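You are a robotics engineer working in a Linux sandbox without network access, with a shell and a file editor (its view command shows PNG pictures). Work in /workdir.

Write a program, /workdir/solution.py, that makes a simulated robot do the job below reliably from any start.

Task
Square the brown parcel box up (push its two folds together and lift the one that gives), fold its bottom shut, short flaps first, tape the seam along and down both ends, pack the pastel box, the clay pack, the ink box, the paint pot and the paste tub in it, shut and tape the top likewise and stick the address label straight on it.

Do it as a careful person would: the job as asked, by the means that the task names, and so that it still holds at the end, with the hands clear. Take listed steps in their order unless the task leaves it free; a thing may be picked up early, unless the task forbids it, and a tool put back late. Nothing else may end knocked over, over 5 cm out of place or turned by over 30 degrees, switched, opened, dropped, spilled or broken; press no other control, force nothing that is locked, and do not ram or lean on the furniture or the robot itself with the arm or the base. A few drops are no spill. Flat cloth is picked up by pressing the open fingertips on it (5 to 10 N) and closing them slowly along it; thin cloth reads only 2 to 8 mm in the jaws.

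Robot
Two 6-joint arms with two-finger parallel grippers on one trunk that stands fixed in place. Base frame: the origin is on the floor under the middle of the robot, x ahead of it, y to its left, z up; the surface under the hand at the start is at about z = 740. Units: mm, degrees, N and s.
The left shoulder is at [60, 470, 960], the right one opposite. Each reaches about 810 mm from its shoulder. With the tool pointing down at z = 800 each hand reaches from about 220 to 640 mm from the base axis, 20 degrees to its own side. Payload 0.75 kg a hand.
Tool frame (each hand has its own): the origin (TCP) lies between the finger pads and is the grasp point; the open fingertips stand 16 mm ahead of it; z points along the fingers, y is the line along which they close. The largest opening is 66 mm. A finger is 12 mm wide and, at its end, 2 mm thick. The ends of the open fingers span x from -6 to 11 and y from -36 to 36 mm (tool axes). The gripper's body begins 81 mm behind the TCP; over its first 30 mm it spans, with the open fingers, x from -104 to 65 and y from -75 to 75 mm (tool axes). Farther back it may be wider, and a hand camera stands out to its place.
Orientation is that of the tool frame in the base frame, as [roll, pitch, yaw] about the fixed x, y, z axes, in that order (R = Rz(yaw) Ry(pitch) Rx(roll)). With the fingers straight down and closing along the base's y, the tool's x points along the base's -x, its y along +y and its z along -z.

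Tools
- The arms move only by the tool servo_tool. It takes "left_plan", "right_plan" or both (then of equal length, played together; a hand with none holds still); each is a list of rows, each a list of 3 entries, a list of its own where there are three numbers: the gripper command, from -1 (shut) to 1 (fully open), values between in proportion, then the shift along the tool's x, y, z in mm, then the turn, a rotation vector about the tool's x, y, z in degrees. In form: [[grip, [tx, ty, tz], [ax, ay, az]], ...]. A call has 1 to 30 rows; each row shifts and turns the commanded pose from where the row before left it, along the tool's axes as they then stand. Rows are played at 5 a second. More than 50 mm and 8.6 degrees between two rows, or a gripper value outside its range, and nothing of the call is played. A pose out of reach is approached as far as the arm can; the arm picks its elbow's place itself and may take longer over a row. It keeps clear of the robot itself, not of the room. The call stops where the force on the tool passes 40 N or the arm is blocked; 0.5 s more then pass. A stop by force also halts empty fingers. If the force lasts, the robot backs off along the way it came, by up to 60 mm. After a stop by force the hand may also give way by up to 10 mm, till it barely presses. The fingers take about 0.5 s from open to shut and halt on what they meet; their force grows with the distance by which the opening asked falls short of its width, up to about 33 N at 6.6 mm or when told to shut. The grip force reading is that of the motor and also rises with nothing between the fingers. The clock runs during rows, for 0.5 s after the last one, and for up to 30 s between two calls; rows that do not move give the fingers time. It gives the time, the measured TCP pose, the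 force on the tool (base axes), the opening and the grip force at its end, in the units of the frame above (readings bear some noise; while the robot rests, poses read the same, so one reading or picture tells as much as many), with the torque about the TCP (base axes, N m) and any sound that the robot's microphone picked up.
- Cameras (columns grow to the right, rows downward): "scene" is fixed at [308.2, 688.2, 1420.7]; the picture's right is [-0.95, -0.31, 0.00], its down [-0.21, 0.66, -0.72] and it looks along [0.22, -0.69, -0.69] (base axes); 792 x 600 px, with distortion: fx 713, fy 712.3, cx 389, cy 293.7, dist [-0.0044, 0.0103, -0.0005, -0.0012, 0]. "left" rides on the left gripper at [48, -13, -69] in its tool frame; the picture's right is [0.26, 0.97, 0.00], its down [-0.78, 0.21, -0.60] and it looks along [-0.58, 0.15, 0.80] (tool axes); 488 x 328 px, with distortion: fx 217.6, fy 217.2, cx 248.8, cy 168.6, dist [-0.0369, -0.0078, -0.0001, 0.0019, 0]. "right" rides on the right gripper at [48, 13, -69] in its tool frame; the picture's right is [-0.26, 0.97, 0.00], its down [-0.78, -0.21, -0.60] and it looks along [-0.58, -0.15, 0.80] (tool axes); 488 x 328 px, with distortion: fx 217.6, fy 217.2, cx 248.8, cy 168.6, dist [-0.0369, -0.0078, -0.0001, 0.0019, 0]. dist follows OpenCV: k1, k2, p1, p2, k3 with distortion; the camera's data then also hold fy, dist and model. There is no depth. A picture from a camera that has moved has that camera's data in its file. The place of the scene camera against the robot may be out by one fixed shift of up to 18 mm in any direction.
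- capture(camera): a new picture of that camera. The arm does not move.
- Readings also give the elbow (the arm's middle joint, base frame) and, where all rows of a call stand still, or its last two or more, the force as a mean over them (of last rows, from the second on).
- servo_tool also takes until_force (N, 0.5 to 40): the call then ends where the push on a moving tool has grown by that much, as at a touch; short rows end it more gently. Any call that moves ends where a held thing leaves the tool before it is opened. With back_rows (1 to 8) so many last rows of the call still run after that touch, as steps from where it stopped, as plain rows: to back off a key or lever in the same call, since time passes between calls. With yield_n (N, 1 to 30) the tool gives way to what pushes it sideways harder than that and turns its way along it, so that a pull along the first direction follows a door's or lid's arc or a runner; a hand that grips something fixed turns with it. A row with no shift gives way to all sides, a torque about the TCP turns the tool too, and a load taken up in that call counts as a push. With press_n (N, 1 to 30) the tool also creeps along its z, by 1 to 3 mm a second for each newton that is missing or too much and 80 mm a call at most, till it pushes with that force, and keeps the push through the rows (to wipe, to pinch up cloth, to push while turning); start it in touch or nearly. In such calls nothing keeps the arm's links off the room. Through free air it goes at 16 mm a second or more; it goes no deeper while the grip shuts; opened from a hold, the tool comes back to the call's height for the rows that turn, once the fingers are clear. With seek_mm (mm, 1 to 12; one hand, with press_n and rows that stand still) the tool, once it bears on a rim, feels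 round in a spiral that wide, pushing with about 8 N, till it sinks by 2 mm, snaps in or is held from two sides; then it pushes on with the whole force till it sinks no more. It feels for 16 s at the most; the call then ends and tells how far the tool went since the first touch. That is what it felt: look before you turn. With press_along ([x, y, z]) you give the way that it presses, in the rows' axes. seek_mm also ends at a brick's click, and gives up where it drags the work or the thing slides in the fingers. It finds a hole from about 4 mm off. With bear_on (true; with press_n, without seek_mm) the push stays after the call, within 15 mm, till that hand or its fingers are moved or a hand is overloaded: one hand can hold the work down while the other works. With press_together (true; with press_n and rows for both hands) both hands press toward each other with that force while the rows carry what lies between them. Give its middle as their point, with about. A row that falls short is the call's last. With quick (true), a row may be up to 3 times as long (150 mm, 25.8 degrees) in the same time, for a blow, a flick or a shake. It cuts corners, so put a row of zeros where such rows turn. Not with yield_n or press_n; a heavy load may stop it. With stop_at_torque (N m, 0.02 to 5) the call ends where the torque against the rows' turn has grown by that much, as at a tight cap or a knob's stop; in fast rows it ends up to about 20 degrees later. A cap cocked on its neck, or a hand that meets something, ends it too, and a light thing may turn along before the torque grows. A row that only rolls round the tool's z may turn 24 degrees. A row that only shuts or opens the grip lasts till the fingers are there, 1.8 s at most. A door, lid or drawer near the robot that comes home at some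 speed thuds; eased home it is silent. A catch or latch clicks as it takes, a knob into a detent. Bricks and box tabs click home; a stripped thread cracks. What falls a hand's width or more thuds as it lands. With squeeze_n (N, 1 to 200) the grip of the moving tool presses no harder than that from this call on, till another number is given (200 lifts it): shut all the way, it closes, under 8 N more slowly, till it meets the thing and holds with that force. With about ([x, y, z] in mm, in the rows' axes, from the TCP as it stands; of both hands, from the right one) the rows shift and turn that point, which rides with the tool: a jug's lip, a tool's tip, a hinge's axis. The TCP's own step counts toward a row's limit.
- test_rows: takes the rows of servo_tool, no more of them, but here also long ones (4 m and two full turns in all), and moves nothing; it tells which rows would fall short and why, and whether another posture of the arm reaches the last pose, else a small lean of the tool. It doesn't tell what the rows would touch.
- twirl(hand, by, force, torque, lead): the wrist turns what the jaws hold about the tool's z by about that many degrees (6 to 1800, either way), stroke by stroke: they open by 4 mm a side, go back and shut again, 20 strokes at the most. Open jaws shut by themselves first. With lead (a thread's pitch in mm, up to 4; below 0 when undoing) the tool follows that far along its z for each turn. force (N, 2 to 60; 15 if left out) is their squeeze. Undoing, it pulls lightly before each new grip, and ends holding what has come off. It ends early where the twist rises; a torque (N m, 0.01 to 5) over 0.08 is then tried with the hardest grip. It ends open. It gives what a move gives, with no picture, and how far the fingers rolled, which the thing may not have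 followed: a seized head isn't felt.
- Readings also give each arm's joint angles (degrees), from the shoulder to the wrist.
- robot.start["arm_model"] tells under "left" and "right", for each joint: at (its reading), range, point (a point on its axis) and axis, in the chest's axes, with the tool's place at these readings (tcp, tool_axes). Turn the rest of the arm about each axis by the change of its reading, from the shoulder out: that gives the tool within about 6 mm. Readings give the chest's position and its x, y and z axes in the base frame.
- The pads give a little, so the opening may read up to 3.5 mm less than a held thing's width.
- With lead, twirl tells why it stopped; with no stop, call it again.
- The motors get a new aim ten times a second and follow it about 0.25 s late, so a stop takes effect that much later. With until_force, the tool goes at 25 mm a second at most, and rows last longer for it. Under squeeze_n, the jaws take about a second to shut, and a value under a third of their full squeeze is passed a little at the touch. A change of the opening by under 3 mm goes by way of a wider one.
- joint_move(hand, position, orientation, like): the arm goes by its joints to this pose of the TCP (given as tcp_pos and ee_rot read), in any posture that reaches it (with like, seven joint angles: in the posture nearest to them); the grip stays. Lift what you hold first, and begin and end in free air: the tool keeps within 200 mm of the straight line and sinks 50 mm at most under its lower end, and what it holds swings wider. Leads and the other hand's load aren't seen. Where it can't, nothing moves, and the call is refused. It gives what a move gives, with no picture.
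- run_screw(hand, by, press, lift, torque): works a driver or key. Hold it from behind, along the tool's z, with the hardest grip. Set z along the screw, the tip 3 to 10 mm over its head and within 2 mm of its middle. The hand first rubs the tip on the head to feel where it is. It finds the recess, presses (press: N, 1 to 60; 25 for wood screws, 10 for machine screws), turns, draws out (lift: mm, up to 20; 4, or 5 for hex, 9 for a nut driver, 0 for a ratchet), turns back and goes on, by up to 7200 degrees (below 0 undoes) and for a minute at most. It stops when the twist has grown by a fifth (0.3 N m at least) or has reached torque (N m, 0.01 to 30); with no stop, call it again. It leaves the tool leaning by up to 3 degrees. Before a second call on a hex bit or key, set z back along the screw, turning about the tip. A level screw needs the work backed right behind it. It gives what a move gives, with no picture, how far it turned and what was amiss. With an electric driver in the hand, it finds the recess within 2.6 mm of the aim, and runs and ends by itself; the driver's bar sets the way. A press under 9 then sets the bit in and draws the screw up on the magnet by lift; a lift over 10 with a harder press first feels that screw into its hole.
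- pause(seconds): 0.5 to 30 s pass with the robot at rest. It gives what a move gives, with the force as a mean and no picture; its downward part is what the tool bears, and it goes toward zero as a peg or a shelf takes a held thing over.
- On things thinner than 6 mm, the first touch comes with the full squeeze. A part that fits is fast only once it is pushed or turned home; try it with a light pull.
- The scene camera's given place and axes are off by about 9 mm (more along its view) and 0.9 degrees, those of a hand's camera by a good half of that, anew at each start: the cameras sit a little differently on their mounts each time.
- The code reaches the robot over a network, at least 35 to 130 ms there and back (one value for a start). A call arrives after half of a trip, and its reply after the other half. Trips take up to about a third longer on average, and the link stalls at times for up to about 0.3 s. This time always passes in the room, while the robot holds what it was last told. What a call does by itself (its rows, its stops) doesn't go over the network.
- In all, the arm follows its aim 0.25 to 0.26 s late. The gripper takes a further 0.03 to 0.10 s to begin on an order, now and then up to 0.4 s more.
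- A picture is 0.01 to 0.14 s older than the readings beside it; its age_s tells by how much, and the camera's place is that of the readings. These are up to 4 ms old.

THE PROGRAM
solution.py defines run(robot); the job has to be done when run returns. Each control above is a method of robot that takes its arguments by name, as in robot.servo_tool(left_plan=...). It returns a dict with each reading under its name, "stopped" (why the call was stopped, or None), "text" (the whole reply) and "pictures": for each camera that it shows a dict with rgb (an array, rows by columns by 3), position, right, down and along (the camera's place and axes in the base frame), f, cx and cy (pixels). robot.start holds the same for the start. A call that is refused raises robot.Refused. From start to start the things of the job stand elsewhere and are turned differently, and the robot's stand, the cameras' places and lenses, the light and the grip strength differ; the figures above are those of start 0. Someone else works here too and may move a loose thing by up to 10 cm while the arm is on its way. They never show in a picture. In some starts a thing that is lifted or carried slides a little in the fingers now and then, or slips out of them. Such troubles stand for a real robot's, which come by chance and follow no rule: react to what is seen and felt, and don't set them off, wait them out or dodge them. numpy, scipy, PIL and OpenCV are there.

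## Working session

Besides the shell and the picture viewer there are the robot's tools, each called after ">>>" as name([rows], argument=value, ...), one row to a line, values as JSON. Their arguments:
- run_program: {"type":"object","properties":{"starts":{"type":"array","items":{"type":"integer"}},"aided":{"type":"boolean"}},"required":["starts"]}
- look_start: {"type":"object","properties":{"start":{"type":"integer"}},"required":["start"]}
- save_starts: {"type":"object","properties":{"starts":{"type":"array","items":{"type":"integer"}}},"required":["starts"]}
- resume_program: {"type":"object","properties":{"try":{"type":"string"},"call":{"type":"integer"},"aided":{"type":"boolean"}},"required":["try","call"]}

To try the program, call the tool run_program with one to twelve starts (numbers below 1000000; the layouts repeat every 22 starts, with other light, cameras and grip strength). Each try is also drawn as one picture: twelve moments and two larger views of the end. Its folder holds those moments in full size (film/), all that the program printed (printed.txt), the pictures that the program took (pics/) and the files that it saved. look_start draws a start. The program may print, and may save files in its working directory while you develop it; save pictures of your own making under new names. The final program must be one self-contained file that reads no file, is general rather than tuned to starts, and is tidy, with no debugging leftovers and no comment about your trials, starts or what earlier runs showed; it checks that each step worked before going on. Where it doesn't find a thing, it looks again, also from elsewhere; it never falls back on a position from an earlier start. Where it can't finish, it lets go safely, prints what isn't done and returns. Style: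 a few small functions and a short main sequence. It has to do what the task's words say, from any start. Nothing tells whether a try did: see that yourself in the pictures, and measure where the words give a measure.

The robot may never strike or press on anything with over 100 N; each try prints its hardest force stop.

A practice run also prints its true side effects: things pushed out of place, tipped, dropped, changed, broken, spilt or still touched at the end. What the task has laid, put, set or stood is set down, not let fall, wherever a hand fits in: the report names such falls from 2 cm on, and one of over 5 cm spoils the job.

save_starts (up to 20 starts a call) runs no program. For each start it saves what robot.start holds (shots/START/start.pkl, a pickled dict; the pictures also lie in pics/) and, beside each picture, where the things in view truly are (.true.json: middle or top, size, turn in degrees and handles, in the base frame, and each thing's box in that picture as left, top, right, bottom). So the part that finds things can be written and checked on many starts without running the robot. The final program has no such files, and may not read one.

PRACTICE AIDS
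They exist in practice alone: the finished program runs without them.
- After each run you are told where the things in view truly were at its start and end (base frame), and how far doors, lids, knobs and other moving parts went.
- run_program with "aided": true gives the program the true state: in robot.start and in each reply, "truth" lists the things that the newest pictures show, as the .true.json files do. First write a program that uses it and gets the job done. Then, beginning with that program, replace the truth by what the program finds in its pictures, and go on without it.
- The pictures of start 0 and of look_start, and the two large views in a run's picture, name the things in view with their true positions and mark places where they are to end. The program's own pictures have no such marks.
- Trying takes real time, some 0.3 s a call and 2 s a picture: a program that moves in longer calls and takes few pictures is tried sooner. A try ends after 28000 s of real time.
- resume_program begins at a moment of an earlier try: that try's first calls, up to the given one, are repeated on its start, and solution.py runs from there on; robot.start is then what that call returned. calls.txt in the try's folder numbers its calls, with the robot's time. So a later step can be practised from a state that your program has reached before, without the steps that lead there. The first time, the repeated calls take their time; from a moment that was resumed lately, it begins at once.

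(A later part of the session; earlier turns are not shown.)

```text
truly, parts that move: brown parcel box left bottom flap turns from 90 (shut) to 0 (open) degrees: 0 at the start, 0 to 123.3 on the way, 89.7 at the end; brown parcel box front bottom flap turns from 90 (shut) to 0 (open) degrees: 0 at the start, -4.5 to 90.3 on the way, 90 at the end; brown parcel box left wall turns from 90 (shut) to 0 (open) degrees: 2 at the start, 2 to 123.1 on the way, 89.3 at the end; brown parcel box back bottom flap turns from 90 (shut) to 0 (open) degrees: 0 at the start, -10.4 to 90.3 on the way, 90 at the end; brown parcel box back wall turns from 90 (shut) to 0 (open) degrees: 178 at the start, 56.9 to 178 on the way, 90.7 at the end; brown parcel box left top flap turns from 90 (shut) to 0 (open) degrees: 0 at the start, -0.7 to 112.3 on the way, 89.9 at the end; brown parcel box front top flap turns from 90 (shut) to 0 (open) degrees: 0 at the start, -4.1 to 90.3 on the way, 90.2 at the end; brown parcel box back top flap turns from 90 (shut) to 0 (open) degrees: 0 at the start, -3.1 to 90.3 on the way, 90.1 at the end
Letting go to look again: the paint pot is no longer where it was.
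Letting go to look again: stopped in row 4 (left hand): the held thing left the tool; the commanded pose is now the measured one.
DONE 1923s

start 52: the program ran to its end; ended at 970 s after 524 calls; force stops 0; side effects: none; picture: runs/092_start52/film.png
truly, at the start (base frame, mm): brown parcel box middle [492.0, 20.0, 742.0], turned -81.0 degrees; pastel box middle [387.0, 393.0, 757.0], turned 42.0 degrees; brown parcel box inside top [453.0, 13.0, 823.0], turned -81.0 degrees; clay pack middle [406.0, 303.0, 760.0], turned 42.0 degrees; ink box middle [456.0, 240.0, 773.0], turned 42.0 degrees; paint pot middle [485.0, 373.0, 769.0], turned 132.0 degrees; paste tub middle [527.0, 303.0, 764.0], turned 132.0 degrees; address label middle [692.0, -167.0, 815.0], turned -68.0 degrees; goods tray middle [440.0, 333.0, 745.0], turned 42.0 degrees; brown parcel box front bottom flap middle [407.0, 6.0, 742.0], turned to 0.0 degrees (shut 90.0, open 0.0); brown parcel box left bottom flap middle [406.0, 36.0, 748.0], turned to 0.0 degrees (shut 90.0, open 0.0); brown parcel box back bottom flap middle [432.0, -152.0, 751.0], turned to 0.0 degrees (shut 90.0, open 0.0); brown parcel box left wall middle [488.0, 50.0, 748.0], turned to 2.0 degrees (shut 90.0, open 0.0); brown parcel box back wall middle [518.0, -138.0, 751.0], turned to 178.0 degrees (shut 90.0, open 0.0); brown parcel box left top flap middle [569.0, 63.0, 748.0], turned to 0.0 degrees (shut 90.0, open 0.0); brown parcel box front top flap middle [578.0, 33.0, 742.0], turned to 0.0 degrees (shut 90.0, open 0.0)
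truly, at the end (base frame, mm): brown parcel box middle [402.0, 119.0, 787.0], turned -5.0 degrees; address label middle [400.0, 0.0, 835.0], turned -95.0 degrees; goods tray middle [440.0, 333.0, 745.0], turned 42.0 degrees; red tape gun middle [473.0, -350.0, 769.0], turned 5.0 degrees; brown parcel box front top flap middle [398.0, 79.0, 833.0], turned to 90.2 degrees (shut 90.0, open 0.0); brown parcel box left top flap middle [325.0, 44.0, 829.0], turned to 89.9 degrees (shut 90.0, open 0.0); brown parcel box left wall middle [285.0, 47.0, 787.0], turned to 89.0 degrees (shut 90.0, open 0.0); brown parcel box back wall middle [391.0, -44.0, 787.0], turned to 91.0 degrees (shut 90.0, open 0.0); brown parcel box back top flap middle [394.0, -4.0, 833.0], turned to 90.1 degrees (shut 90.0, open 0.0); brown parcel box right top flap middle [467.0, 31.0, 829.0], turned to 89.9 degrees (shut 90.0, open 0.0); brown parcel box right wall middle [508.0, 28.0, 787.0], turned to 89.0 degrees (shut 90.0, open 0.0)
truly, parts that move: brown parcel box front bottom flap turns from 90 (shut) to 0 (open) degrees: 0 at the start, -3.9 to 90.3 on the way, 90 at the end; brown parcel box left bottom flap turns from 90 (shut) to 0 (open) degrees: 0 at the start, 0 to 124.7 on the way, 89.7 at the end; brown parcel box back bottom flap turns from 90 (shut) to 0 (open) degrees: 0 at the start, -10.4 to 90.3 on the way, 90 at the end; brown parcel box left wall turns from 90 (shut) to 0 (open) degrees: 2 at the start, 2 to 124.2 on the way, 89 at the end; brown parcel box back wall turns from 90 (shut) to 0 (open) degrees: 178 at the start, 55.8 to 178 on the way, 91 at the end; brown parcel box left top flap turns from 90 (shut) to 0 (open) degrees: 0 at the start, -0.5 to 113.2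 on the way, 89.9 at the end; brown parcel box front top flap turns from 90 (shut) to 0 (open) degrees: 0 at the start, 0 to 90.3 on the way, 90.2 at the end; brown parcel box back top flap turns from 90 (shut) to 0 (open) degrees: 0 at the start, -4.7 to 90.3 on the way, 90.1 at the end
DONE 1628s

start 57: the program ran to its end; ended at 345 s after 194 calls; force stops 1, the hardest at 44 N; side effects: none; picture: runs/092_start57/film.png
truly, at the start (base frame, mm): brown parcel box middle [465.0, -25.0, 742.0], turned -90.0 degrees; pastel box middle [453.0, 247.0, 757.0], turned 123.0 degrees; brown parcel box inside top [425.0, -25.0, 823.0], turned -90.0 degrees; clay pack middle [544.0, 252.0, 760.0], turned 123.0 degrees; ink box middle [614.0, 291.0, 773.0], turned 123.0 degrees; paint pot middle [488.0, 341.0, 769.0], turned -147.0 degrees; paste tub middle [563.0, 371.0, 764.0], turned -147.0 degrees; address label middle [679.0, -180.0, 815.0], turned -90.0 degrees; brown parcel box front bottom flap middle [379.0, -25.0, 742.0], turned to 0.0 degrees (shut 90.0, open 0.0); brown parcel box back bottom flap middle [379.0, -185.0, 751.0], turned to 0.0 degrees (shut 90.0, open 0.0); brown parcel box left bottom flap middle [383.0, 5.0, 748.0], turned to 0.0 degrees (shut 90.0, open 0.0); goods tray middle [520.0, 290.0, 745.0], turned 123.0 degrees; brown parcel box left wall middle [465.0, 5.0, 748.0], turned to 2.0 degrees (shut 90.0, open 0.0); brown parcel box back wall middle [465.0, -185.0, 751.0], turned to 178.0 degrees (shut 90.0, open 0.0); brown parcel box left top flap middle [547.0, 5.0, 748.0], turned to 0.0 degrees (shut 90.0, open 0.0); brown parcel box front top flap middle [551.0, -25.0, 742.0], turned to 0.0 degrees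 (shut 90.0, open 0.0)
truly, at the end (base frame, mm): brown parcel box middle [491.0, 0.0, 742.0], turned -90.0 degrees; pastel box middle [458.0, 246.0, 757.0], turned 124.0 degrees; brown parcel box inside top [452.0, 0.0, 823.0], turned -90.0 degrees; clay pack middle [550.0, 253.0, 760.0], turned 124.0 degrees; ink box middle [619.0, 294.0, 773.0], turned 124.0 degrees; paint pot middle [491.0, 340.0, 769.0], turned -146.0 degrees; paste tub middle [565.0, 372.0, 764.0], turned -146.0 degrees; address label middle [679.0, -180.0, 815.0], turned -90.0 degrees; brown parcel box back wall middle [490.0, -154.0, 789.0], turned to 164.1 degrees (shut 90.0, open 0.0); brown parcel box back bottom flap middle [404.0, -153.0, 789.0], turned to 0.2 degrees (shut 90.0, open 0.0); brown parcel box left wall middle [491.0, 33.0, 767.0], turned to 15.9 degrees (shut 90.0, open 0.0); brown parcel box left bottom flap middle [409.0, 34.0, 768.0], turned to -1.0 degrees (shut 90.0, open 0.0); brown parcel box right bottom flap middle [408.0, -187.0, 764.0], turned to 0.1 degrees (shut 90.0, open 0.0); brown parcel box back top flap middle [577.0, -155.0, 790.0], turned to -0.6 degrees (shut 90.0, open 0.0); brown parcel box left top flap middle [574.0, 33.0, 767.0], turned to 0.3 degrees (shut 90.0, open 0.0); brown parcel box front bottom flap middle [405.0, 0.0, 743.0], turned to 1.1 degrees (shut 90.0, open 0.0)
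truly, parts that move: brown parcel box front bottom flap turns from 90 (shut) to 0 (open) degrees: 0 at the start, 0 to 1.1 on the way, 1.1 at the end; brown parcel box back bottom flap turns from 90 (shut) to 0 (open) degrees: 0 at the start, 0 to 0.3 on the way, 0.2 at the end; brown parcel box left bottom flap turns from 90 (shut) to 0 (open) degrees: 0 at the start, -1 to 0.4 on the way, -1 at the end; brown parcel box left wall turns from 90 (shut) to 0 (open) degrees: 2 at the start, 2 to 63.8 on the way, 15.9 at the end; brown parcel box back wall turns from 90 (shut) to 0 (open) degrees: 178 at the start, 116.2 to 178 on the way, 164.1 at the end; brown parcel box left top flap turns from 90 (shut) to 0 (open) degrees: 0 at the start, 0 to 0.5 on the way, 0.3 at the end; brown parcel box front top flap turns from 90 (shut) to 0 (open) degrees: 0 at the start, -0.2 to 0.3 on the way, 0.2 at the end; brown parcel box back top flap turns from 90 (shut) to 0 (open) degrees: 0 at the start, -0.6 to 0.4 on the way, -0.6 at the end
Letting go to look again: stopped in row 5 (right hand): the arm was blocked (hand on something outside); the commanded pose is now the measured one.
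Letting go to look again: stopped in row 1 (right hand): the arm was blocked (hand on something outside); the commanded pose is now the measured one.
Letting go to look again: stopped in row 2 (left hand): the force on the tool passed its limit at 44 N (the readings are from after the stop); the commanded pose is now the measured one.
Letting go to look again: stopped in row 5 (right hand): the arm was blocked (hand on something outside); the commanded pose is now the measured one.
EXC open_up Trouble('the box falls flat again')

start 62: the program ran to its end; ended at 1033 s after 538 calls; force stops 0; side effects: none; picture: runs/092_start62/film.png
truly, at the start (base frame, mm): brown parcel box middle [451.0, -59.0, 742.0], turned -93.0 degrees; pastel box middle [621.0, 242.0, 757.0], turned -120.0 degrees; brown parcel box inside top [412.0, -56.0, 823.0], turned -93.0 degrees; clay pack middle [575.0, 321.0, 760.0], turned -120.0 degrees; ink box middle [508.0, 365.0, 773.0], turned -120.0 degrees; paint pot middle [522.0, 230.0, 769.0], turned -30.0 degrees; paste tub middle [460.0, 283.0, 764.0], turned -30.0 degrees; address label middle [694.0, -255.0, 815.0], turned -102.0 degrees; brown parcel box front bottom flap middle [365.0, -54.0, 742.0], turned to 0.0 degrees (shut 90.0, open 0.0); brown parcel box left bottom flap middle [371.0, -24.0, 748.0], turned to 0.0 degrees (shut 90.0, open 0.0); brown parcel box back bottom flap middle [356.0, -213.0, 751.0], turned to 0.0 degrees (shut 90.0, open 0.0); brown parcel box left wall middle [453.0, -29.0, 748.0], turned to 2.0 degrees (shut 90.0, open 0.0); brown parcel box back wall middle [442.0, -218.0, 751.0], turned to 178.0 degrees (shut 90.0, open 0.0); goods tray middle [552.0, 282.0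, 745.0], turned -120.0 degrees; brown parcel box left top flap middle [535.0, -34.0, 748.0], turned to 0.0 degrees (shut 90.0, open 0.0); brown parcel box front top flap middle [538.0, -64.0, 742.0], turned to 0.0 degrees (shut 90.0, open 0.0)
truly, at the end (base frame, mm): brown parcel box middle [404.0, 120.0, 787.0], turned -4.0 degrees; address label middle [408.0, -2.0, 835.0], turned -95.0 degrees; brown parcel box front top flap middle [402.0, 79.0, 833.0], turned to 90.2 degrees (shut 90.0, open 0.0); brown parcel box left top flap middle [328.0, 44.0, 829.0], turned to 89.9 degrees (shut 90.0, open 0.0); red tape gun middle [487.0, -483.0, 769.0], turned -13.0 degrees; goods tray middle [552.0, 282.0, 745.0], turned -120.0 degrees; brown parcel box left wall middle [288.0, 46.0, 787.0], turned to 89.3 degrees (shut 90.0, open 0.0); brown parcel box back wall middle [394.0, -44.0, 787.0], turned to 90.7 degrees (shut 90.0, open 0.0); brown parcel box back top flap middle [397.0, -3.0, 833.0], turned to 90.1 degrees (shut 90.0, open 0.0); brown parcel box right top flap middle [470.0, 33.0, 829.0], turned to 89.9 degrees (shut 90.0, open 0.0); brown parcel box right wall middle [511.0, 30.0, 787.0], turned to 89.3 degrees (shut 90.0, open 0.0)
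truly, parts that move: brown parcel box front bottom flap turns from 90 (shut) to 0 (open) degrees: 0 at the start, -4.4 to 90.3 on the way, 90 at the end; brown parcel box left bottom flap turns from 90 (shut) to 0 (open) degrees: 0 at the start, 0 to 121.1 on the way, 89.7 at the end; brown parcel box back bottom flap turns from 90 (shut) to 0 (open) degrees: 0 at the start, -10.2 to 90.3 on the way, 90 at the end; brown parcel box left wall turns from 90 (shut) to 0 (open) degrees: 2 at the start, 2 to 122.5 on the way, 89.3 at the end; brown parcel box back wall turns from 90 (shut) to 0 (open) degrees: 178 at the start, 57.5 to 178 on the way, 90.7 at the end; brown parcel box left top flap turns from 90 (shut) to 0 (open) degrees: 0 at the start, 0 to 112.5 on the way, 89.9 at the end; brown parcel box front top flap turns from 90 (shut) to 0 (open) degrees: 0 at the start, 0 to 90.3 on the way, 90.2 at the end; brown parcel box back top flap turns from 90 (shut) to 0 (open) degrees: 0 at the start, -1.8 to 90.3 on the way, 90.1 at the end
DONE 1691s
```

```bash
cd /workdir; wc -l src/*.py; cat src/a_base.py
```

```text
  370 src/a_base.py
  288 src/b_vision.py
   84 src/c_models.py
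  141 src/d_look.py
  170 src/e_box.py
  325 src/f_tape.py
  209 src/g_pack.py
  108 src/h_label.py
   18 src/z_main.py
 1713 total
"""Square up a parcel box, tape its bottom, pack it, tape its top and label it."""
import math
import re
from collections import namedtuple
from contextlib import suppress
from functools import partial

import cv2
import numpy as np
from scipy.linalg import block_diag
from scipy.ndimage import map_coordinates
from scipy.spatial.transform import Rotation

TABLE = 740
X, Y, Z = np.eye(3)
NONE = np.zeros(3)
OPEN, SHUT = 1, -1
HANDS = ("left", "right")


class Trouble(Exception):
    """A step did not go as it should."""


# ---------------------------------------------------------------- geometry

def vec(*values):
    return np.array(values, float)


def unit(v):
    return np.asarray(v, float) / np.linalg.norm(v)


def cos(degrees):
    return math.cos(math.radians(degrees))


def sin(degrees):
    return math.sin(math.radians(degrees))


def heading(v):
    return math.degrees(math.atan2(v[1], v[0]))


def wrap(degrees):
    return (np.asarray(degrees) + 180) % 360 - 180


def turn(rotvec):
    return cv2.Rodrigues(np.radians(np.asarray(rotvec, float)))[0]


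def rotvec(R):
    return Rotation.from_matrix(R).as_rotvec(degrees=True)


def Rx(degrees):
    return turn(degrees * X)


def Ry(degrees):
    return turn(degrees * Y)


def Rz(degrees):
    return turn(degrees * Z)


def frame(z, x=None, y=None):
    """Axes with z as given and x or y as near as possible to the direction given."""
    z = unit(z)
    x = unit(np.cross(y, z) if x is None else x - z * np.dot(x, z))
    return np.array([x, np.cross(z, x), z]).T


DOWN = frame(-Z, y=Y)


class Place:
    """A spot and heading on the table; calling it turns local coordinates into base coordinates."""

    def __init__(self, x, y, yaw):
        self.pose, self.yaw = vec(x, y, yaw), yaw
        self.origin, self.R = vec(x, y, TABLE), Rz(yaw)
        self.u, self.v = self.R[:, 0], self.R[:, 1]

    def __call__(self, u, v, z):
        return self.origin + self.R @ vec(u, v, z)

    def local(self, point):
        return (point - self.origin) @ self.R

    def carry(self, groups):
        return [self.origin + np.asarray(points, float) @ self.R.T for points in groups]

    def near(self, pose, mm, degrees):
        return np.hypot(*(self.pose - pose)[:2]) < mm and abs(wrap(self.yaw - pose[2])) < degrees

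    def lean(self, along, across, bracket):
        """Fingers down, the hand leaning toward +u and +v, its bracket at a heading from u."""
        z = vec(-sin(along) / cos(along), -sin(across) / cos(across), -1)
        return self.R @ frame(z, x=-vec(cos(bracket), sin(bracket), 0))


# ---------------------------------------------------------------- arm model

SHOULDER = {"left": vec(60, 470, 960), "right": vec(60, -470, 960)}
SIDE = {"left": -1, "right": 1}
ELBOW, FOREARM, HAND, FINGERTIP, REACH = vec(59.55, 0, 300), 300, 199.8, 16, 602
LOWEST, HIGHEST = vec(-175, -104, 2, -175, 8, -175), vec(175, 70, 178, 175, 126, 175)
STIFFNESS = vec(60, 265, 227, 14, 37, 10)       # N m per radian
FRICTION = vec(.11, .28, .42, .2, .22, .2)      # degrees by which a joint trails its command


def links(hand, q):
    """Elbow, wrist, TCP, tool axes and the six joint axes at these joint angles."""
    side = SIDE[hand]
    R1 = Rz(side * q[0])
    R3 = R1 @ Ry(q[1] + q[2])
    R4 = R3 @ Rz(side * q[3])
    R6 = R4 @ Ry(q[4]) @ Rz(side * q[5])
    elbow = SHOULDER[hand] + R1 @ Ry(q[1]) @ ELBOW
    wrist = elbow + FOREARM * R3[:, 2]
    axes = np.array([side * Z, R1[:, 1], R1[:, 1], side * R3[:, 2], R4[:, 1], side * R6[:, 2]])
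    return elbow, wrist, wrist + HAND * R6[:, 2], R6, axes


def forward(hand, q):
    return links(hand, q)[2:4]


def stretch(hand, p, R):
    return np.linalg.norm(p - HAND * R[:, 2] - SHOULDER[hand])


def inverse(hand, p, R):
    wrist = p - HAND * R[:, 2] - SHOULDER[hand]
    upper, kink = np.linalg.norm(ELBOW), heading(ELBOW[::-2])
    bend = math.degrees(math.acos(np.clip((wrist @ wrist - upper ** 2 - FOREARM ** 2) / (2 * upper * FOREARM), -1, 1)))
    lift = heading((wrist[2], np.hypot(*wrist[:2]))) - heading((upper + FOREARM * cos(bend), FOREARM * sin(bend)))
    M = (Rz(heading(wrist)) @ Ry(lift + bend)).T @ R
    side = SIDE[hand]
    return vec(side * heading(wrist), lift - kink, bend + kink, side * heading(M[:, 2]),
               heading((M[2, 2], np.hypot(*M[:2, 2]))), side * heading((-M[2, 0], M[2, 1])))


def margin(hand, p, R):
    """Millimetres of reach or degrees of a joint's range that are left, whichever is less."""
    q = inverse(hand, p, R)
    return min(REACH - stretch(hand, p, R), (q - LOWEST).min(), (HIGHEST - q).min())


def within_reach(hand, p, R, spare=0):
    """The tool axes, leant toward the shoulder as far as it takes to reach p."""
    axis = np.cross(R[:, 2], p - SHOULDER[hand])
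    for degrees in np.arange(0, 45, .5):
        leant = turn(degrees * unit(axis)) @ R
        if stretch(hand, p, leant) <= REACH - spare:
            return leant
    raise Trouble(f"the {hand} hand cannot reach {np.round(p)}")


def eased(hand, p, R):
    """The tool axes, leant as little as it takes to be at p with some room in every joint."""
    leans = [turn(lean * vec(cos(a), sin(a), 0)) @ R for lean in range(0, 61, 4) for a in range(0, 360, 30)]
    return max(leans, key=lambda leant: min(12, margin(hand, p, leant)))


def jacobian(hand, q, point):
    """Shift of a point on the tool (mm) and turn of the tool (degrees) per degree of each joint."""
    elbow, wrist, _, _, axes = links(hand, q)
    pivots = np.array([SHOULDER[hand], SHOULDER[hand], elbow, wrist, wrist, wrist])
    return np.hstack([np.radians(np.cross(axes, point - pivots)), axes]).T


def joint_lead(hand, q, way):
    """Degrees by which the command must lead each joint to make up for friction and sag."""
    elbow, wrist, _, R, axes = links(hand, q)
    masses = ((wrist + 100 * R[:, 2], .9), ((elbow + wrist) / 2, .9), ((SHOULDER[hand] + elbow) / 2, .8))
    shoulder = sum(np.cross(at - SHOULDER[hand], -.00981 * kg * Z) for at, kg in masses) @ axes[1]
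    forearm = np.cross(100 * R[:, 2], -.00883 * Z) @ axes[3]
    return (FRICTION + vec(0, .065 * abs(shoulder), 0, 0, 0, 0)) * way - vec(0, .13 * shoulder + .1, .33, .45 * forearm, 0, 0)


# ---------------------------------------------------------------- motion

# A way point: TCP, tool axes, gripper command and the force to push with. None keeps what was.
To = namedtuple("To", "p R grip push", defaults=(None,) * 4)


def tip(p, R, grip=None, push=None):
    """The way point that puts the fingertips at p."""
    return To(p - FINGERTIP * R[:, 2], R, grip, push)


def together(*stages):
    """Stages that each give a way point for both hands, as each hand's way."""
    return {hand: [stage[hand] for stage in stages] for hand in HANDS}


class Arm:
    """Turns true way points into the rows that bring a soft, miscalibrated arm there."""

    def __init__(self, hand, read):
        self.hand, self.sent = hand, read
        self.aim = To(*read, OPEN, NONE)
        self.offsets, self.shift = np.zeros(6), NONE
        self.way, self.trim, self.sag = np.zeros(6), np.zeros(6), np.zeros(6)
        self.q = inverse(hand, *read)
        self.hold()

    def hold(self, contact=NONE, weight=0, centre=NONE):
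        """Say where the held tool touches the work and where its weight hangs (tool axes)."""
        self.contact, self.weight, self.centre = contact, weight, centre

    def true(self, p, R):
        p, R = forward(self.hand, inverse(self.hand, p, R) + self.offsets)
        return p + self.shift, R

    def joints(self, p, R):
        return inverse(self.hand, p - self.shift, within_reach(self.hand, p - self.shift, R))

    def row(self, to):
        q = self.joints(to.p, to.R)
        change = wrap(q - self.q)
        self.way = np.clip(self.way + change / .15, -1, 1)
        self.trim = self.trim * np.exp(-np.abs(change).max() / 25)
        torque = sum(jacobian(self.hand, q, to.p + to.R @ at)[:3].T @ force
                     for at, force in ((self.contact, to.push), (self.centre, self.weight * Z)))
        give = np.degrees(np.degrees(torque) / 1000 / STIFFNESS)
        p, R = forward(self.hand, q - self.offsets + joint_lead(self.hand, q, self.way) + self.trim + self.sag + give)
        p0, R0 = self.sent
        shift, spin = R0.T @ (p - p0), rotvec(R0.T @ R)
        share = 1 / max(1, np.linalg.norm(shift) / 49.5, np.linalg.norm(spin) / 8.5)
        self.sent, self.aim, self.q = (p0 + R0 @ shift * share, R0 @ turn(spin * share)), to, q
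        return [float(to.grip), (shift * share).tolist(), (spin * share).tolist()]


def between(a, b, t):
    return To(a.p + (b.p - a.p) * t, a.R @ turn(rotvec(a.R.T @ b.R) * t), b.grip, a.push + (b.push - a.push) * t)


class Arms:
    """Both arms, moved in true coordinates."""

    def __init__(self, robot):
        self.robot, self.reply, self.heard = robot, robot.start, ""
        self.arm = {hand: Arm(hand, self.read(hand)) for hand in HANDS}

    def read(self, hand):
        R = Rotation.from_euler("xyz", self.reply[hand + "_ee_rot"], degrees=True).as_matrix()
        return vec(*self.reply[hand + "_tcp_pos"]), R

    def pose(self, hand):
        return self.arm[hand].true(*self.read(hand))

    def fingertip(self, hand):
        p, R = self.pose(hand)
        return p + FINGERTIP * R[:, 2]

    def aim(self, hand):
        return self.arm[hand].aim

    def width(self, hand):
        return self.reply[hand + "_width"]

    def move(self, step=36, swing=6.5, squeeze=None, **ways):
        """Straight lines through each hand's way points, at most step mm and swing degrees a row."""
        ways = {hand: way if isinstance(way, list) else [way] for hand, way in ways.items()}
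        now, points = {hand: self.aim(hand) for hand in ways}, {hand: [] for hand in ways}
        for leg in range(max(map(len, ways.values()))):
            goal = {hand: To(*(old if new is None else new for old, new in zip(now[hand], way[min(leg, len(way) - 1)])))
                    for hand, way in ways.items()}
            rows = max(max(np.linalg.norm(b.p - a.p) / step, np.linalg.norm(rotvec(a.R.T @ b.R)) / swing,
                           np.linalg.norm(b.push - a.push) / 3, 1) for a, b in zip(now.values(), goal.values()))
            rows = math.ceil(rows - 1e-6)
            for hand in ways:
                points[hand] += [between(now[hand], goal[hand], (k + 1) / rows) for k in range(rows)]
            now = goal
        for first in range(0, max(map(len, points.values())), 30):
            self.play({hand: way[first:first + 30] for hand, way in points.items()}, squeeze)

    def play(self, points, squeeze, tries=3):
        for hand, way in points.items():
            for to in way:
                self.arm[hand].joints(to.p, to.R)
        before = {hand: self.aim(hand) for hand in HANDS}
        plans = {hand + "_plan": [self.arm[hand].row(to) for to in way] for hand, way in points.items()}
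        self.reply = self.robot.servo_tool(**plans, **({"squeeze_n": squeeze} if squeeze else {}))
        self.heard += "".join(line for line in self.reply["text"].splitlines() if "heard" in line)
        stop = self.reply["stopped"]
        short = re.search(r"row \d+:.*short by ([\d.]+) mm and ([\d.]+) deg", self.reply["text"])
        if stop or short:
            slight = self.harmless(stop, before) if stop else float(short[1]) < 15 and float(short[2]) < 6
            for hand in HANDS if stop else points:
                self.start_afresh(hand)
            if not (slight and tries):
                raise Trouble(stop or "a hand fell short")
            played = int(re.findall(r"row (\d+)", (stop or short[0]) + " row 0")[0])
            self.play({hand: way[min(played, len(way) - 1):] for hand, way in points.items()}, squeeze, tries - 1)

    def harmless(self, stop, before):
        """A jolt as the fingers shut, or something leaving fingers that did not hold it."""
        hand = "left" if "left hand" in stop else "right"
        if "left the tool" in stop:
            return self.aim(hand).grip != SHUT
        return self.aim(hand).grip != before[hand].grip and np.allclose(self.aim(hand).p, before[hand].p)

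    def start_afresh(self, hand):
        """After a call that was cut short, command the pose that the hand is in."""
        arm = self.arm[hand]
        arm.sent, arm.aim = self.read(hand), To(*self.pose(hand), arm.aim.grip, NONE)
        if not self.reply["stopped"]:
            with suppress(self.robot.Refused):
                self.reply = self.robot.joint_move(hand=hand, position=self.reply[hand + "_tcp_pos"],
                                                   orientation=self.reply[hand + "_ee_rot"],
                                                   like=self.reply[hand + "_joint angles"])

    def go(self, **goals):
        """Through free air, each joint turning evenly; how far the arm then lags teaches how it sags."""
        ends = {hand: (self.arm[hand].q, self.arm[hand].joints(to.p, to.R)) for hand, to in goals.items()}
        for rows in range(2, 120):
            paths = {hand: [forward(hand, q) for q in np.linspace(*qs, rows + 1)] for hand, qs in ends.items()}
            if all(np.abs(b - a).max() <= 12 * rows for a, b in ends.values()) and all(
                    np.linalg.norm(b[0] - a[0]) <= 42 and np.trace(a[1].T @ b[1]) >= 1 + 2 * cos(7.6)
                    for path in paths.values() for a, b in zip(path, path[1:])):
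                break
        self.move(60, 9, **{hand: [To(p + self.arm[hand].shift, R, goals[hand].grip, NONE) for p, R in path[1:]]
                            for hand, path in paths.items()})
        for hand in goals:
            self.arm[hand].sag += .3 * np.clip(self.lag(hand), -1, 1)

    def lag(self, hand):
        return wrap(self.arm[hand].q - self.arm[hand].joints(*self.pose(hand)))

    def settle(self, *hands):
        """Trim away what is left between the aim and the reading."""
        for _ in range(2):
            off = [hand for hand in hands if np.linalg.norm(self.pose(hand)[0] - self.aim(hand).p) > 1.5]
            if not off:
                return
            for hand in off:
                arm, error = self.arm[hand], self.lag(hand)
                error[np.abs(error) < .07] = 0
                arm.trim = arm.trim + np.clip(np.where(error * arm.way < np.abs(error) / 2, .6, 1) * error, -1.5, 1.5)
                arm.way = np.where(error != 0, np.sign(error), arm.way)
            self.move(**{hand: [To(), To()] for hand in off})

    def grip(self, hand, grip):
        self.play({hand: [self.aim(hand)._replace(grip=grip)]}, None)

    def rise(self, hand, height):
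        """Straight up, to this height over the table."""
        p = vec(*self.aim(hand).p[:2], max(self.aim(hand).p[2], TABLE + height))
        self.move(step=25, **{hand: To(p, eased(hand, p, self.aim(hand).R), push=NONE)})

    def lower(self, hands, depth, lag, step=3):
        """Go down by depth at the most, each hand until it is held up so much that it lags."""
        def behind(hand):
            return (self.pose(hand)[0] - self.aim(hand).p)[2]
        before = {hand: behind(hand) for hand in hands}
        for _ in range(depth // step):
            free = [hand for hand in hands if behind(hand) - before[hand] < lag]
            if free:
                self.move(**{hand: To(self.aim(hand).p - step * Z) for hand in free})

    def rest(self, seconds=.5):
        self.reply = self.robot.pause(seconds=seconds)
```

```bash
cd /workdir; cat src/d_look.py src/e_box.py
```

```text
# ---------------------------------------------------------------- looking

class Worker(Arms):
    """The arms, the eyes and what is known of the job."""

    def __init__(self, robot):
        super().__init__(robot)
        self.box = self.angle = self.gun = self.skew = self.aside = None
        self.views, self.put_down = [], {}

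    def note(self, *what):
        pass


def release(bot, hand):
    bot.grip(hand, min(OPEN, bot.width(hand) / 33 - .4))
    bot.move(step=12, **{hand: To(bot.aim(hand).p - 30 * bot.aim(hand).R[:, 2], push=NONE)})


def let_go(bot, hands):
    """Put down what the hands hold, open them and lift them clear."""
    for hand in sorted(hands, reverse=True):
        for _ in range(4):
            with suppress(Trouble, bot.robot.Refused):
                bot.put_down.get(hand, partial(release, bot, hand))()
                bot.put_down.pop(hand, None)
                bot.rise(hand, 285)
                break


def attempt(bot, act, *args, hands=HANDS):
    """Tells whether an act went through. If not, the hands have let go, ready for another look."""
    try:
        act(bot, *args)
    except Trouble as trouble:
        print(f"Letting go to look again: {trouble}.")
        let_go(bot, hands)
        if bot.put_down:
            raise
        return False
    return True


def park(hand):
    return To(vec(320, -SIDE[hand] * 330, 1040), DOWN, OPEN)


def viewpoint(hand, eye, target, top):
    """The way point that puts the camera at eye, aimed at the target, with about this heading at the picture's top."""
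    side = SIDE[hand]
    camera = frame(vec(-.58, -.15 * side, .8), x=vec(-.26 * side, .97, 0))
    for spot in np.linspace(eye, vec(380, -side * 200, 1030), 8):
        for roll in sorted(range(-180, 180, 10), key=abs):
            R = frame(target - spot, y=-vec(cos(top), sin(top), 0)) @ Rz(roll) @ Rx(-10) @ camera.T
            p = spot - R @ vec(48, 13 * side, -69)
            if margin(hand, p, R) > 12:
                return To(p, R, OPEN)
    raise Trouble(f"the {hand} camera cannot look at {np.round(target)}")


def look(bot, target, **spots):
    """Pictures of the target from spots given as x, y, z from it and the heading at the picture's top."""
    bot.go(**{hand: viewpoint(hand, target + spot[:3], target, spot[3]) for hand, spot in spots.items()})
    bot.rest()
    return [bot.eyes.snap(hand) for hand in spots]


def find(bot, name, model, guesses, doubt, target, rounds, agree=2):
    """Look from one round of spots after the other, and ever wider, until enough pictures agree on where the thing is."""
    bot.views = []
    for spots in rounds:
        wide = bot.views and not callable(guesses)
        bot.views = look(bot, target, **spots) + bot.views
        found = bot.eyes.locate(bot.views, model, guesses, doubt, agree)
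        if found is None and wide:
            found = bot.eyes.locate(bot.views, model, around(guesses), doubt, agree + 1)
        if found is not None:
            return found
    raise Trouble(f"I cannot find the {name}")


def around(guesses):
    """Guesses for a thing that has been pushed away from where it was."""
    steps = [(x, y, yaw) for x in range(-90, 91, 45) for y in range(-90, 91, 45) for yaw in (-12, 0, 12)]
    return [(*np.add(guess[:3], step), *guess[3:]) for guess in guesses[len(guesses) // 2:][:1] for step in steps]


def both(x, y, z, top):
    """A spot for the left camera and its mirror image for the right one."""
    return {"left": (x, y, z, top), "right": (x, -y, z, -top)}


FROM_ABOVE = (both(-30, 150, 330, -20), both(-110, 190, 290, -90), both(30, 140, 290, -50))
FROM_BESIDE = (both(-70, 220, 240, -70), both(10, 210, 260, -90), both(-120, 170, 260, -55))


def find_flat_box(bot, target):
    guesses = [(target[0], target[1] + y, yaw) for y in (20, 110) for yaw in range(-42, 43, 12)]
    bot.box = Place(*find(bot, "flat box", FLAT_BOX, guesses, (35, 35, 5), target, FROM_ABOVE))


def find_tube(bot, model, angles):
    """Look again for the opened box, which should lie or stand about where it was left."""
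    target, rounds = (bot.box(0, -60, 40), FROM_ABOVE) if model is LYING_BOX else (bot.box(0, 0, 160), FROM_BESIDE)
    guesses = [(*bot.box.pose, angle) for angle in angles]
    *pose, bot.angle = find(bot, "opened box", model, guesses, (16, 16, 5, 4), target, rounds)
    bot.box = Place(*pose)


def find_box(bot, model, height):
    """Look again for the squared box."""
    bot.box = Place(*find(bot, "box", model, [bot.box.pose], (16, 16, 5), bot.box(0, 0, height - 30), FROM_BESIDE))


def find_gun(bot):
    target = vec(500, -400, 770) if bot.gun is None else bot.gun(0, 0, 30)
    rounds = [{"right": spot} for spot in ((-40, 0, 290, 0), (-100, 60, 300, -30), (-20, -60, 280, 40))]

    def guesses(view):
        return [(*(hub - Rz(yaw)[:2, :2] @ (37, 10)), yaw)
                for hub in view.blobs("red", TABLE + 56, target, 230) for yaw in range(-45, 46, 15)]
    bot.gun = Place(*find(bot, "tape gun", GUN, guesses, (10, 10, 6), target, rounds, 1))


def survey(bot):
    """find the box and the tape gun"""
    unlearnt = [hand for hand in HANDS if not bot.eyes.learn_mount(hand)]
    bot.go(left=park("left"), right=park("right"))
    find_gun(bot)
    target = vec(455, -100, TABLE)
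    views = []
    for spots in FROM_ABOVE[1:]:
        views += look(bot, target, **spots)
        unlearnt = [hand for hand in unlearnt if not bot.eyes.learn_mount(hand)]
    find_flat_box(bot, target)
    for view in views:
        bot.eyes.fit(view, FLAT_BOX)
    bot.box = Place(*bot.eyes.state[36:])


# ---------------------------------------------------------------- opening the box

FOLDING = Place(395, -88, -35.5)      # where the box stands to have its bottom shut


def corner(p, R, grip=None, push=None, side=1):
    """The way point that puts a corner of the shut fingertips at p."""
    return tip(p - 6 * side * R[:, 0], R, grip, push)


def slide_flat(bot, goal):
    """Press a fingertip of each hand on the flat box and take it along."""
    def fingertips(place, left, right, push=NONE):
        return {"left": tip(place(-60, 80, left), place.lean(-12, 18, 50), SHUT, push),
                "right": tip(place(-20, -200, right), place.lean(0, -8, 90), SHUT, push)}
    bot.go(**fingertips(bot.box, 130, 130))
    bot.move(**fingertips(bot.box, 17, 23))
    bot.lower(HANDS, 24, 2.5)
    heights = [bot.fingertip(hand)[2] - TABLE - 2 for hand in HANDS]
    path = [fingertips(Place(*pose), *heights, -6 * Z) for pose in np.linspace(bot.box.pose, goal, 5)]
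    bot.move(step=10, swing=3, **together(*path))
    for _ in range(2):
        bot.move(step=6, **{hand: To(bot.aim(hand).p + (path[-1][hand].p - bot.pose(hand)[0]) * (.7, .7, 0)) for hand in HANDS})
    bot.move(step=10, **{hand: To(bot.pose(hand)[0] + 25 * Z, push=NONE) for hand in HANDS})
    bot.move(**fingertips(Place(*goal), 130, 130))


def make_room(bot):
    """slide the flat box to where both hands can work on it"""
    gun = bot.gun.pose
    goal = vec(465, np.clip(gun[1] + 385, -25, max(5, bot.box.pose[1]) + 10), -np.clip((505 - gun[0]) / 5, 0, 15))
    for _ in range(4):
        if bot.box.near(goal, 13, 5):
            return
        attempt(bot, slide_flat, goal)
        find_flat_box(bot, Place(*goal)(0, -80, 0))
    if not bot.box.near(goal, 30, 10):
        raise Trouble("the flat box does not slide")


def crack_open(bot):
    """Push the two folds together and lift the right one, which is the one that gives."""
    box, u = bot.box, -8
    left, right = box.lean(0, 10, 90), box.lean(0, -24, 90)
    bot.go(left=tip(box(u, 130, 130), left, SHUT), right=corner(box(u, -290, 130), right, SHUT))
    bot.move(left=tip(box(u, 127, 20), left), right=corner(box(u, -290, 20), right))
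    bot.settle(*HANDS)
    bot.move(step=4, left=tip(box(u, 127, -8), left), right=corner(box(u, -290, -4), right))
    low = box.local(bot.fingertip("right") + 6 * right[:, 0])[2] + 2.5
    bot.move(right=corner(box(u, -290, low + 2), right))
    bot.move(step=3, right=corner(box(u, -275, low), right))
    bot.settle("right")
    for angle, force in ((2, 7), (6, 11), (11, 10), (18, 6), (28, 3), (40, 1.5), (52, 1), (62, 1)):
        fold = box(u, -115 - 160 * cos(angle), low + 160 * (sin(angle) - sin(2)))
        bot.move(step=6, right=corner(fold, right, push=force * box.v), left=To(push=(1 - force) * box.v - force / 2 * Z))
    bot.move(step=12, right=[corner(box(u, -248, 113), right, push=NONE), corner(box(u, -290, 120), right)], left=To(push=NONE))
    bot.move(left=tip(box(u, 150, 150), left), right=corner(box(u, -290, 200), right))


def bend_over(bot):
    """Pin the lower wall by its flap and swing the other walls past upright, to break the creases in."""
    box, u = bot.box, -8
    steep, left, right = box.R @ Rz(-22) @ Ry(-36) @ DOWN, box.R @ Rz(-22) @ Ry(-48) @ DOWN, box.lean(0, -24, 90)

    def wall(angle, force=0):
        v, z = (-115 - 160 * cos(angle), 160 * sin(angle) - 17) if angle <= 80 else (
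            -110 - 140 * cos(angle) - 3.4 * sin(angle), 3.4 + 140 * sin(angle) - 3.4 * cos(angle))
        return corner(box(u, v, z), right, push=force * box.v, side=-1)
    bot.go(left=corner(box(-150, -30, 180), steep, SHUT), right=corner(box(u, -290, 160), right, SHUT, side=-1))
    bot.move(left=corner(box(-152, -55, 18), steep), right=corner(box(u, -282, 20), right, side=-1))
    bot.settle(*HANDS)
    bot.move(step=6, left=[corner(box(-135, -58, 11), left), corner(box(-115, -60, 9), left), corner(box(-113, -60, -6), left, push=-3 * Z)])
    bot.move(step=6, right=wall(13, 4))
    bot.move(step=10, right=[wall(*at) for at in ((25, 3), (40, 2), (60, 1.5), (80, 1), (100, 1), (112, 1), (124, 1))])
    bot.move(step=15, right=[wall(95), wall(60)])
    bot.move(step=20, right=corner(box(u, -260, 220), right, side=-1),
             left=[corner(box(-116, -60, 15), left, push=NONE), corner(box(-160, -40, 60), left), corner(box(-165, 20, 220), steep)])


def flap_grip(middle, Q, angle, hand, bend, grip=None, back=0):
    """A hand's grip on its long bottom flap, the box turned by Q from lying and the hand tilted outward by bend."""
    side = SIDE[hand]
    along, z = (-80, X) if hand == "left" else (0, Rz(10) @ X)
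    hinge = middle + Q @ vec(-46, -side * 80 * cos(angle), side * (80 * sin(angle) + 1.7))
    T = Q @ Ry(side * bend)
    return To(hinge + T @ (vec(-54, along, 0) - back * z), T @ frame(z, y=-Z), grip)


def pinch_flap(bot, hand):
    bot.grip(hand, SHUT)
    if not 1.2 < bot.width(hand) < 8:
        raise Trouble(f"the {hand} hand missed the flap")


def stand_up(bot):
    """Lift the lying box by its upper bottom flap and stand it on its top flaps."""
    box, angle = bot.box, bot.angle
    middle, place = box(*lying_middle(angle)), Place(425, -50, 0)

    def hold(middle, Q=box.R, bend=20, **how):
        return flap_grip(middle, Q, angle, "right", bend, **how)
    bot.go(left=park("left"), right=hold(middle + 50 * Z, grip=OPEN, back=55))
    bot.move(right=hold(middle - 20 * Z, back=55))
    bot.move(step=12, right=hold(middle - 18 * Z))
    bot.move(step=5, right=hold(middle - 8 * Z))
    pinch_flap(bot, "right")
    bot.move(right=hold(middle + vec(-10, 0, 50)))
    swing = rotvec(box.R.T @ ON_END)
    bot.move(swing=4, right=[hold(place(*at), box.R @ turn(swing * share))
                             for share, at in ((1 / 3, (35, -10, 185)), (2 / 3, (15, -10, 190)), (1, (5, 0, 160)))])
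    bot.move(step=5, right=hold(place(0, 0, 138), ON_END, 4))
    bot.lower(["right"], 20, 6, 5)
    bot.grip("right", .6)
    bot.move(right=hold(place(0, 0, 132), ON_END, 4, back=80))
    bot.box = Place(410, -42, 0)


def shear(bot):
    """Take the box by both long bottom flaps, shear it well past square and set it down at the work place."""
    def hold(place, z, angle, hands=HANDS, **how):
        return {hand: flap_grip(place(0, 0, z), place.R @ ON_END, angle, hand, 6, **how) for hand in hands}
    box, angle, air = bot.box, bot.angle, Place(400, -20, 0)
    bot.go(**hold(box, 126, angle, grip=.6, back=90))
    bot.settle(*HANDS)
    bot.move(step=12, **hold(box, 121, angle))
    for hand in HANDS:
        pinch_flap(bot, hand)
    bot.move(step=15, **hold(box, 150, angle))
    path = [hold(air, 150, at) for at in (*np.linspace(angle, 148, 7), *np.linspace(148, 92, 6))]
    bot.move(step=15, **together(*path))
    bot.grip("left", .6)
    bot.move(left=[hold(air, 150, 92, back=75)["left"], To(vec(320, 200, 1050))])
    bot.box = FOLDING
    bot.move(swing=4, **hold(bot.box, 146, 90, ["right"]))
    bot.move(step=8, **hold(bot.box, 116, 90, ["right"]))
    bot.grip("right", .6)
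    bot.move(**hold(bot.box, 146, 90, ["right"], back=60))


def open_up(bot):
    """push the folds together and lift the one that gives"""
    bot.angle = 0
    for _ in range(6):
        act, angles = (crack_open, (3, 13, 25)) if bot.angle < 7 else (bend_over, (15, 35, 48, 58, 68))
        attempt(bot, act)
        find_tube(bot, LYING_BOX, angles)
        if bot.angle > 40:
            return
    raise Trouble("the box falls flat again")


def stand_on_end(bot):
    """stand the box on end"""
    for _ in range(3):
        if attempt(bot, stand_up):
            return find_tube(bot, STANDING_BOX, (60, 70, 80))
        find_tube(bot, LYING_BOX, (48, 58, 68))
    raise Trouble("I cannot lift the box")


def square_up(bot):
    """square the box up"""
    for _ in range(4):
        attempt(bot, shear)
        find_tube(bot, STANDING_BOX, (65, 75, 85))
        if bot.angle > 76 and bot.box.near(FOLDING.pose, 30, 12):
            return
    raise Trouble("the box does not stay square")
```

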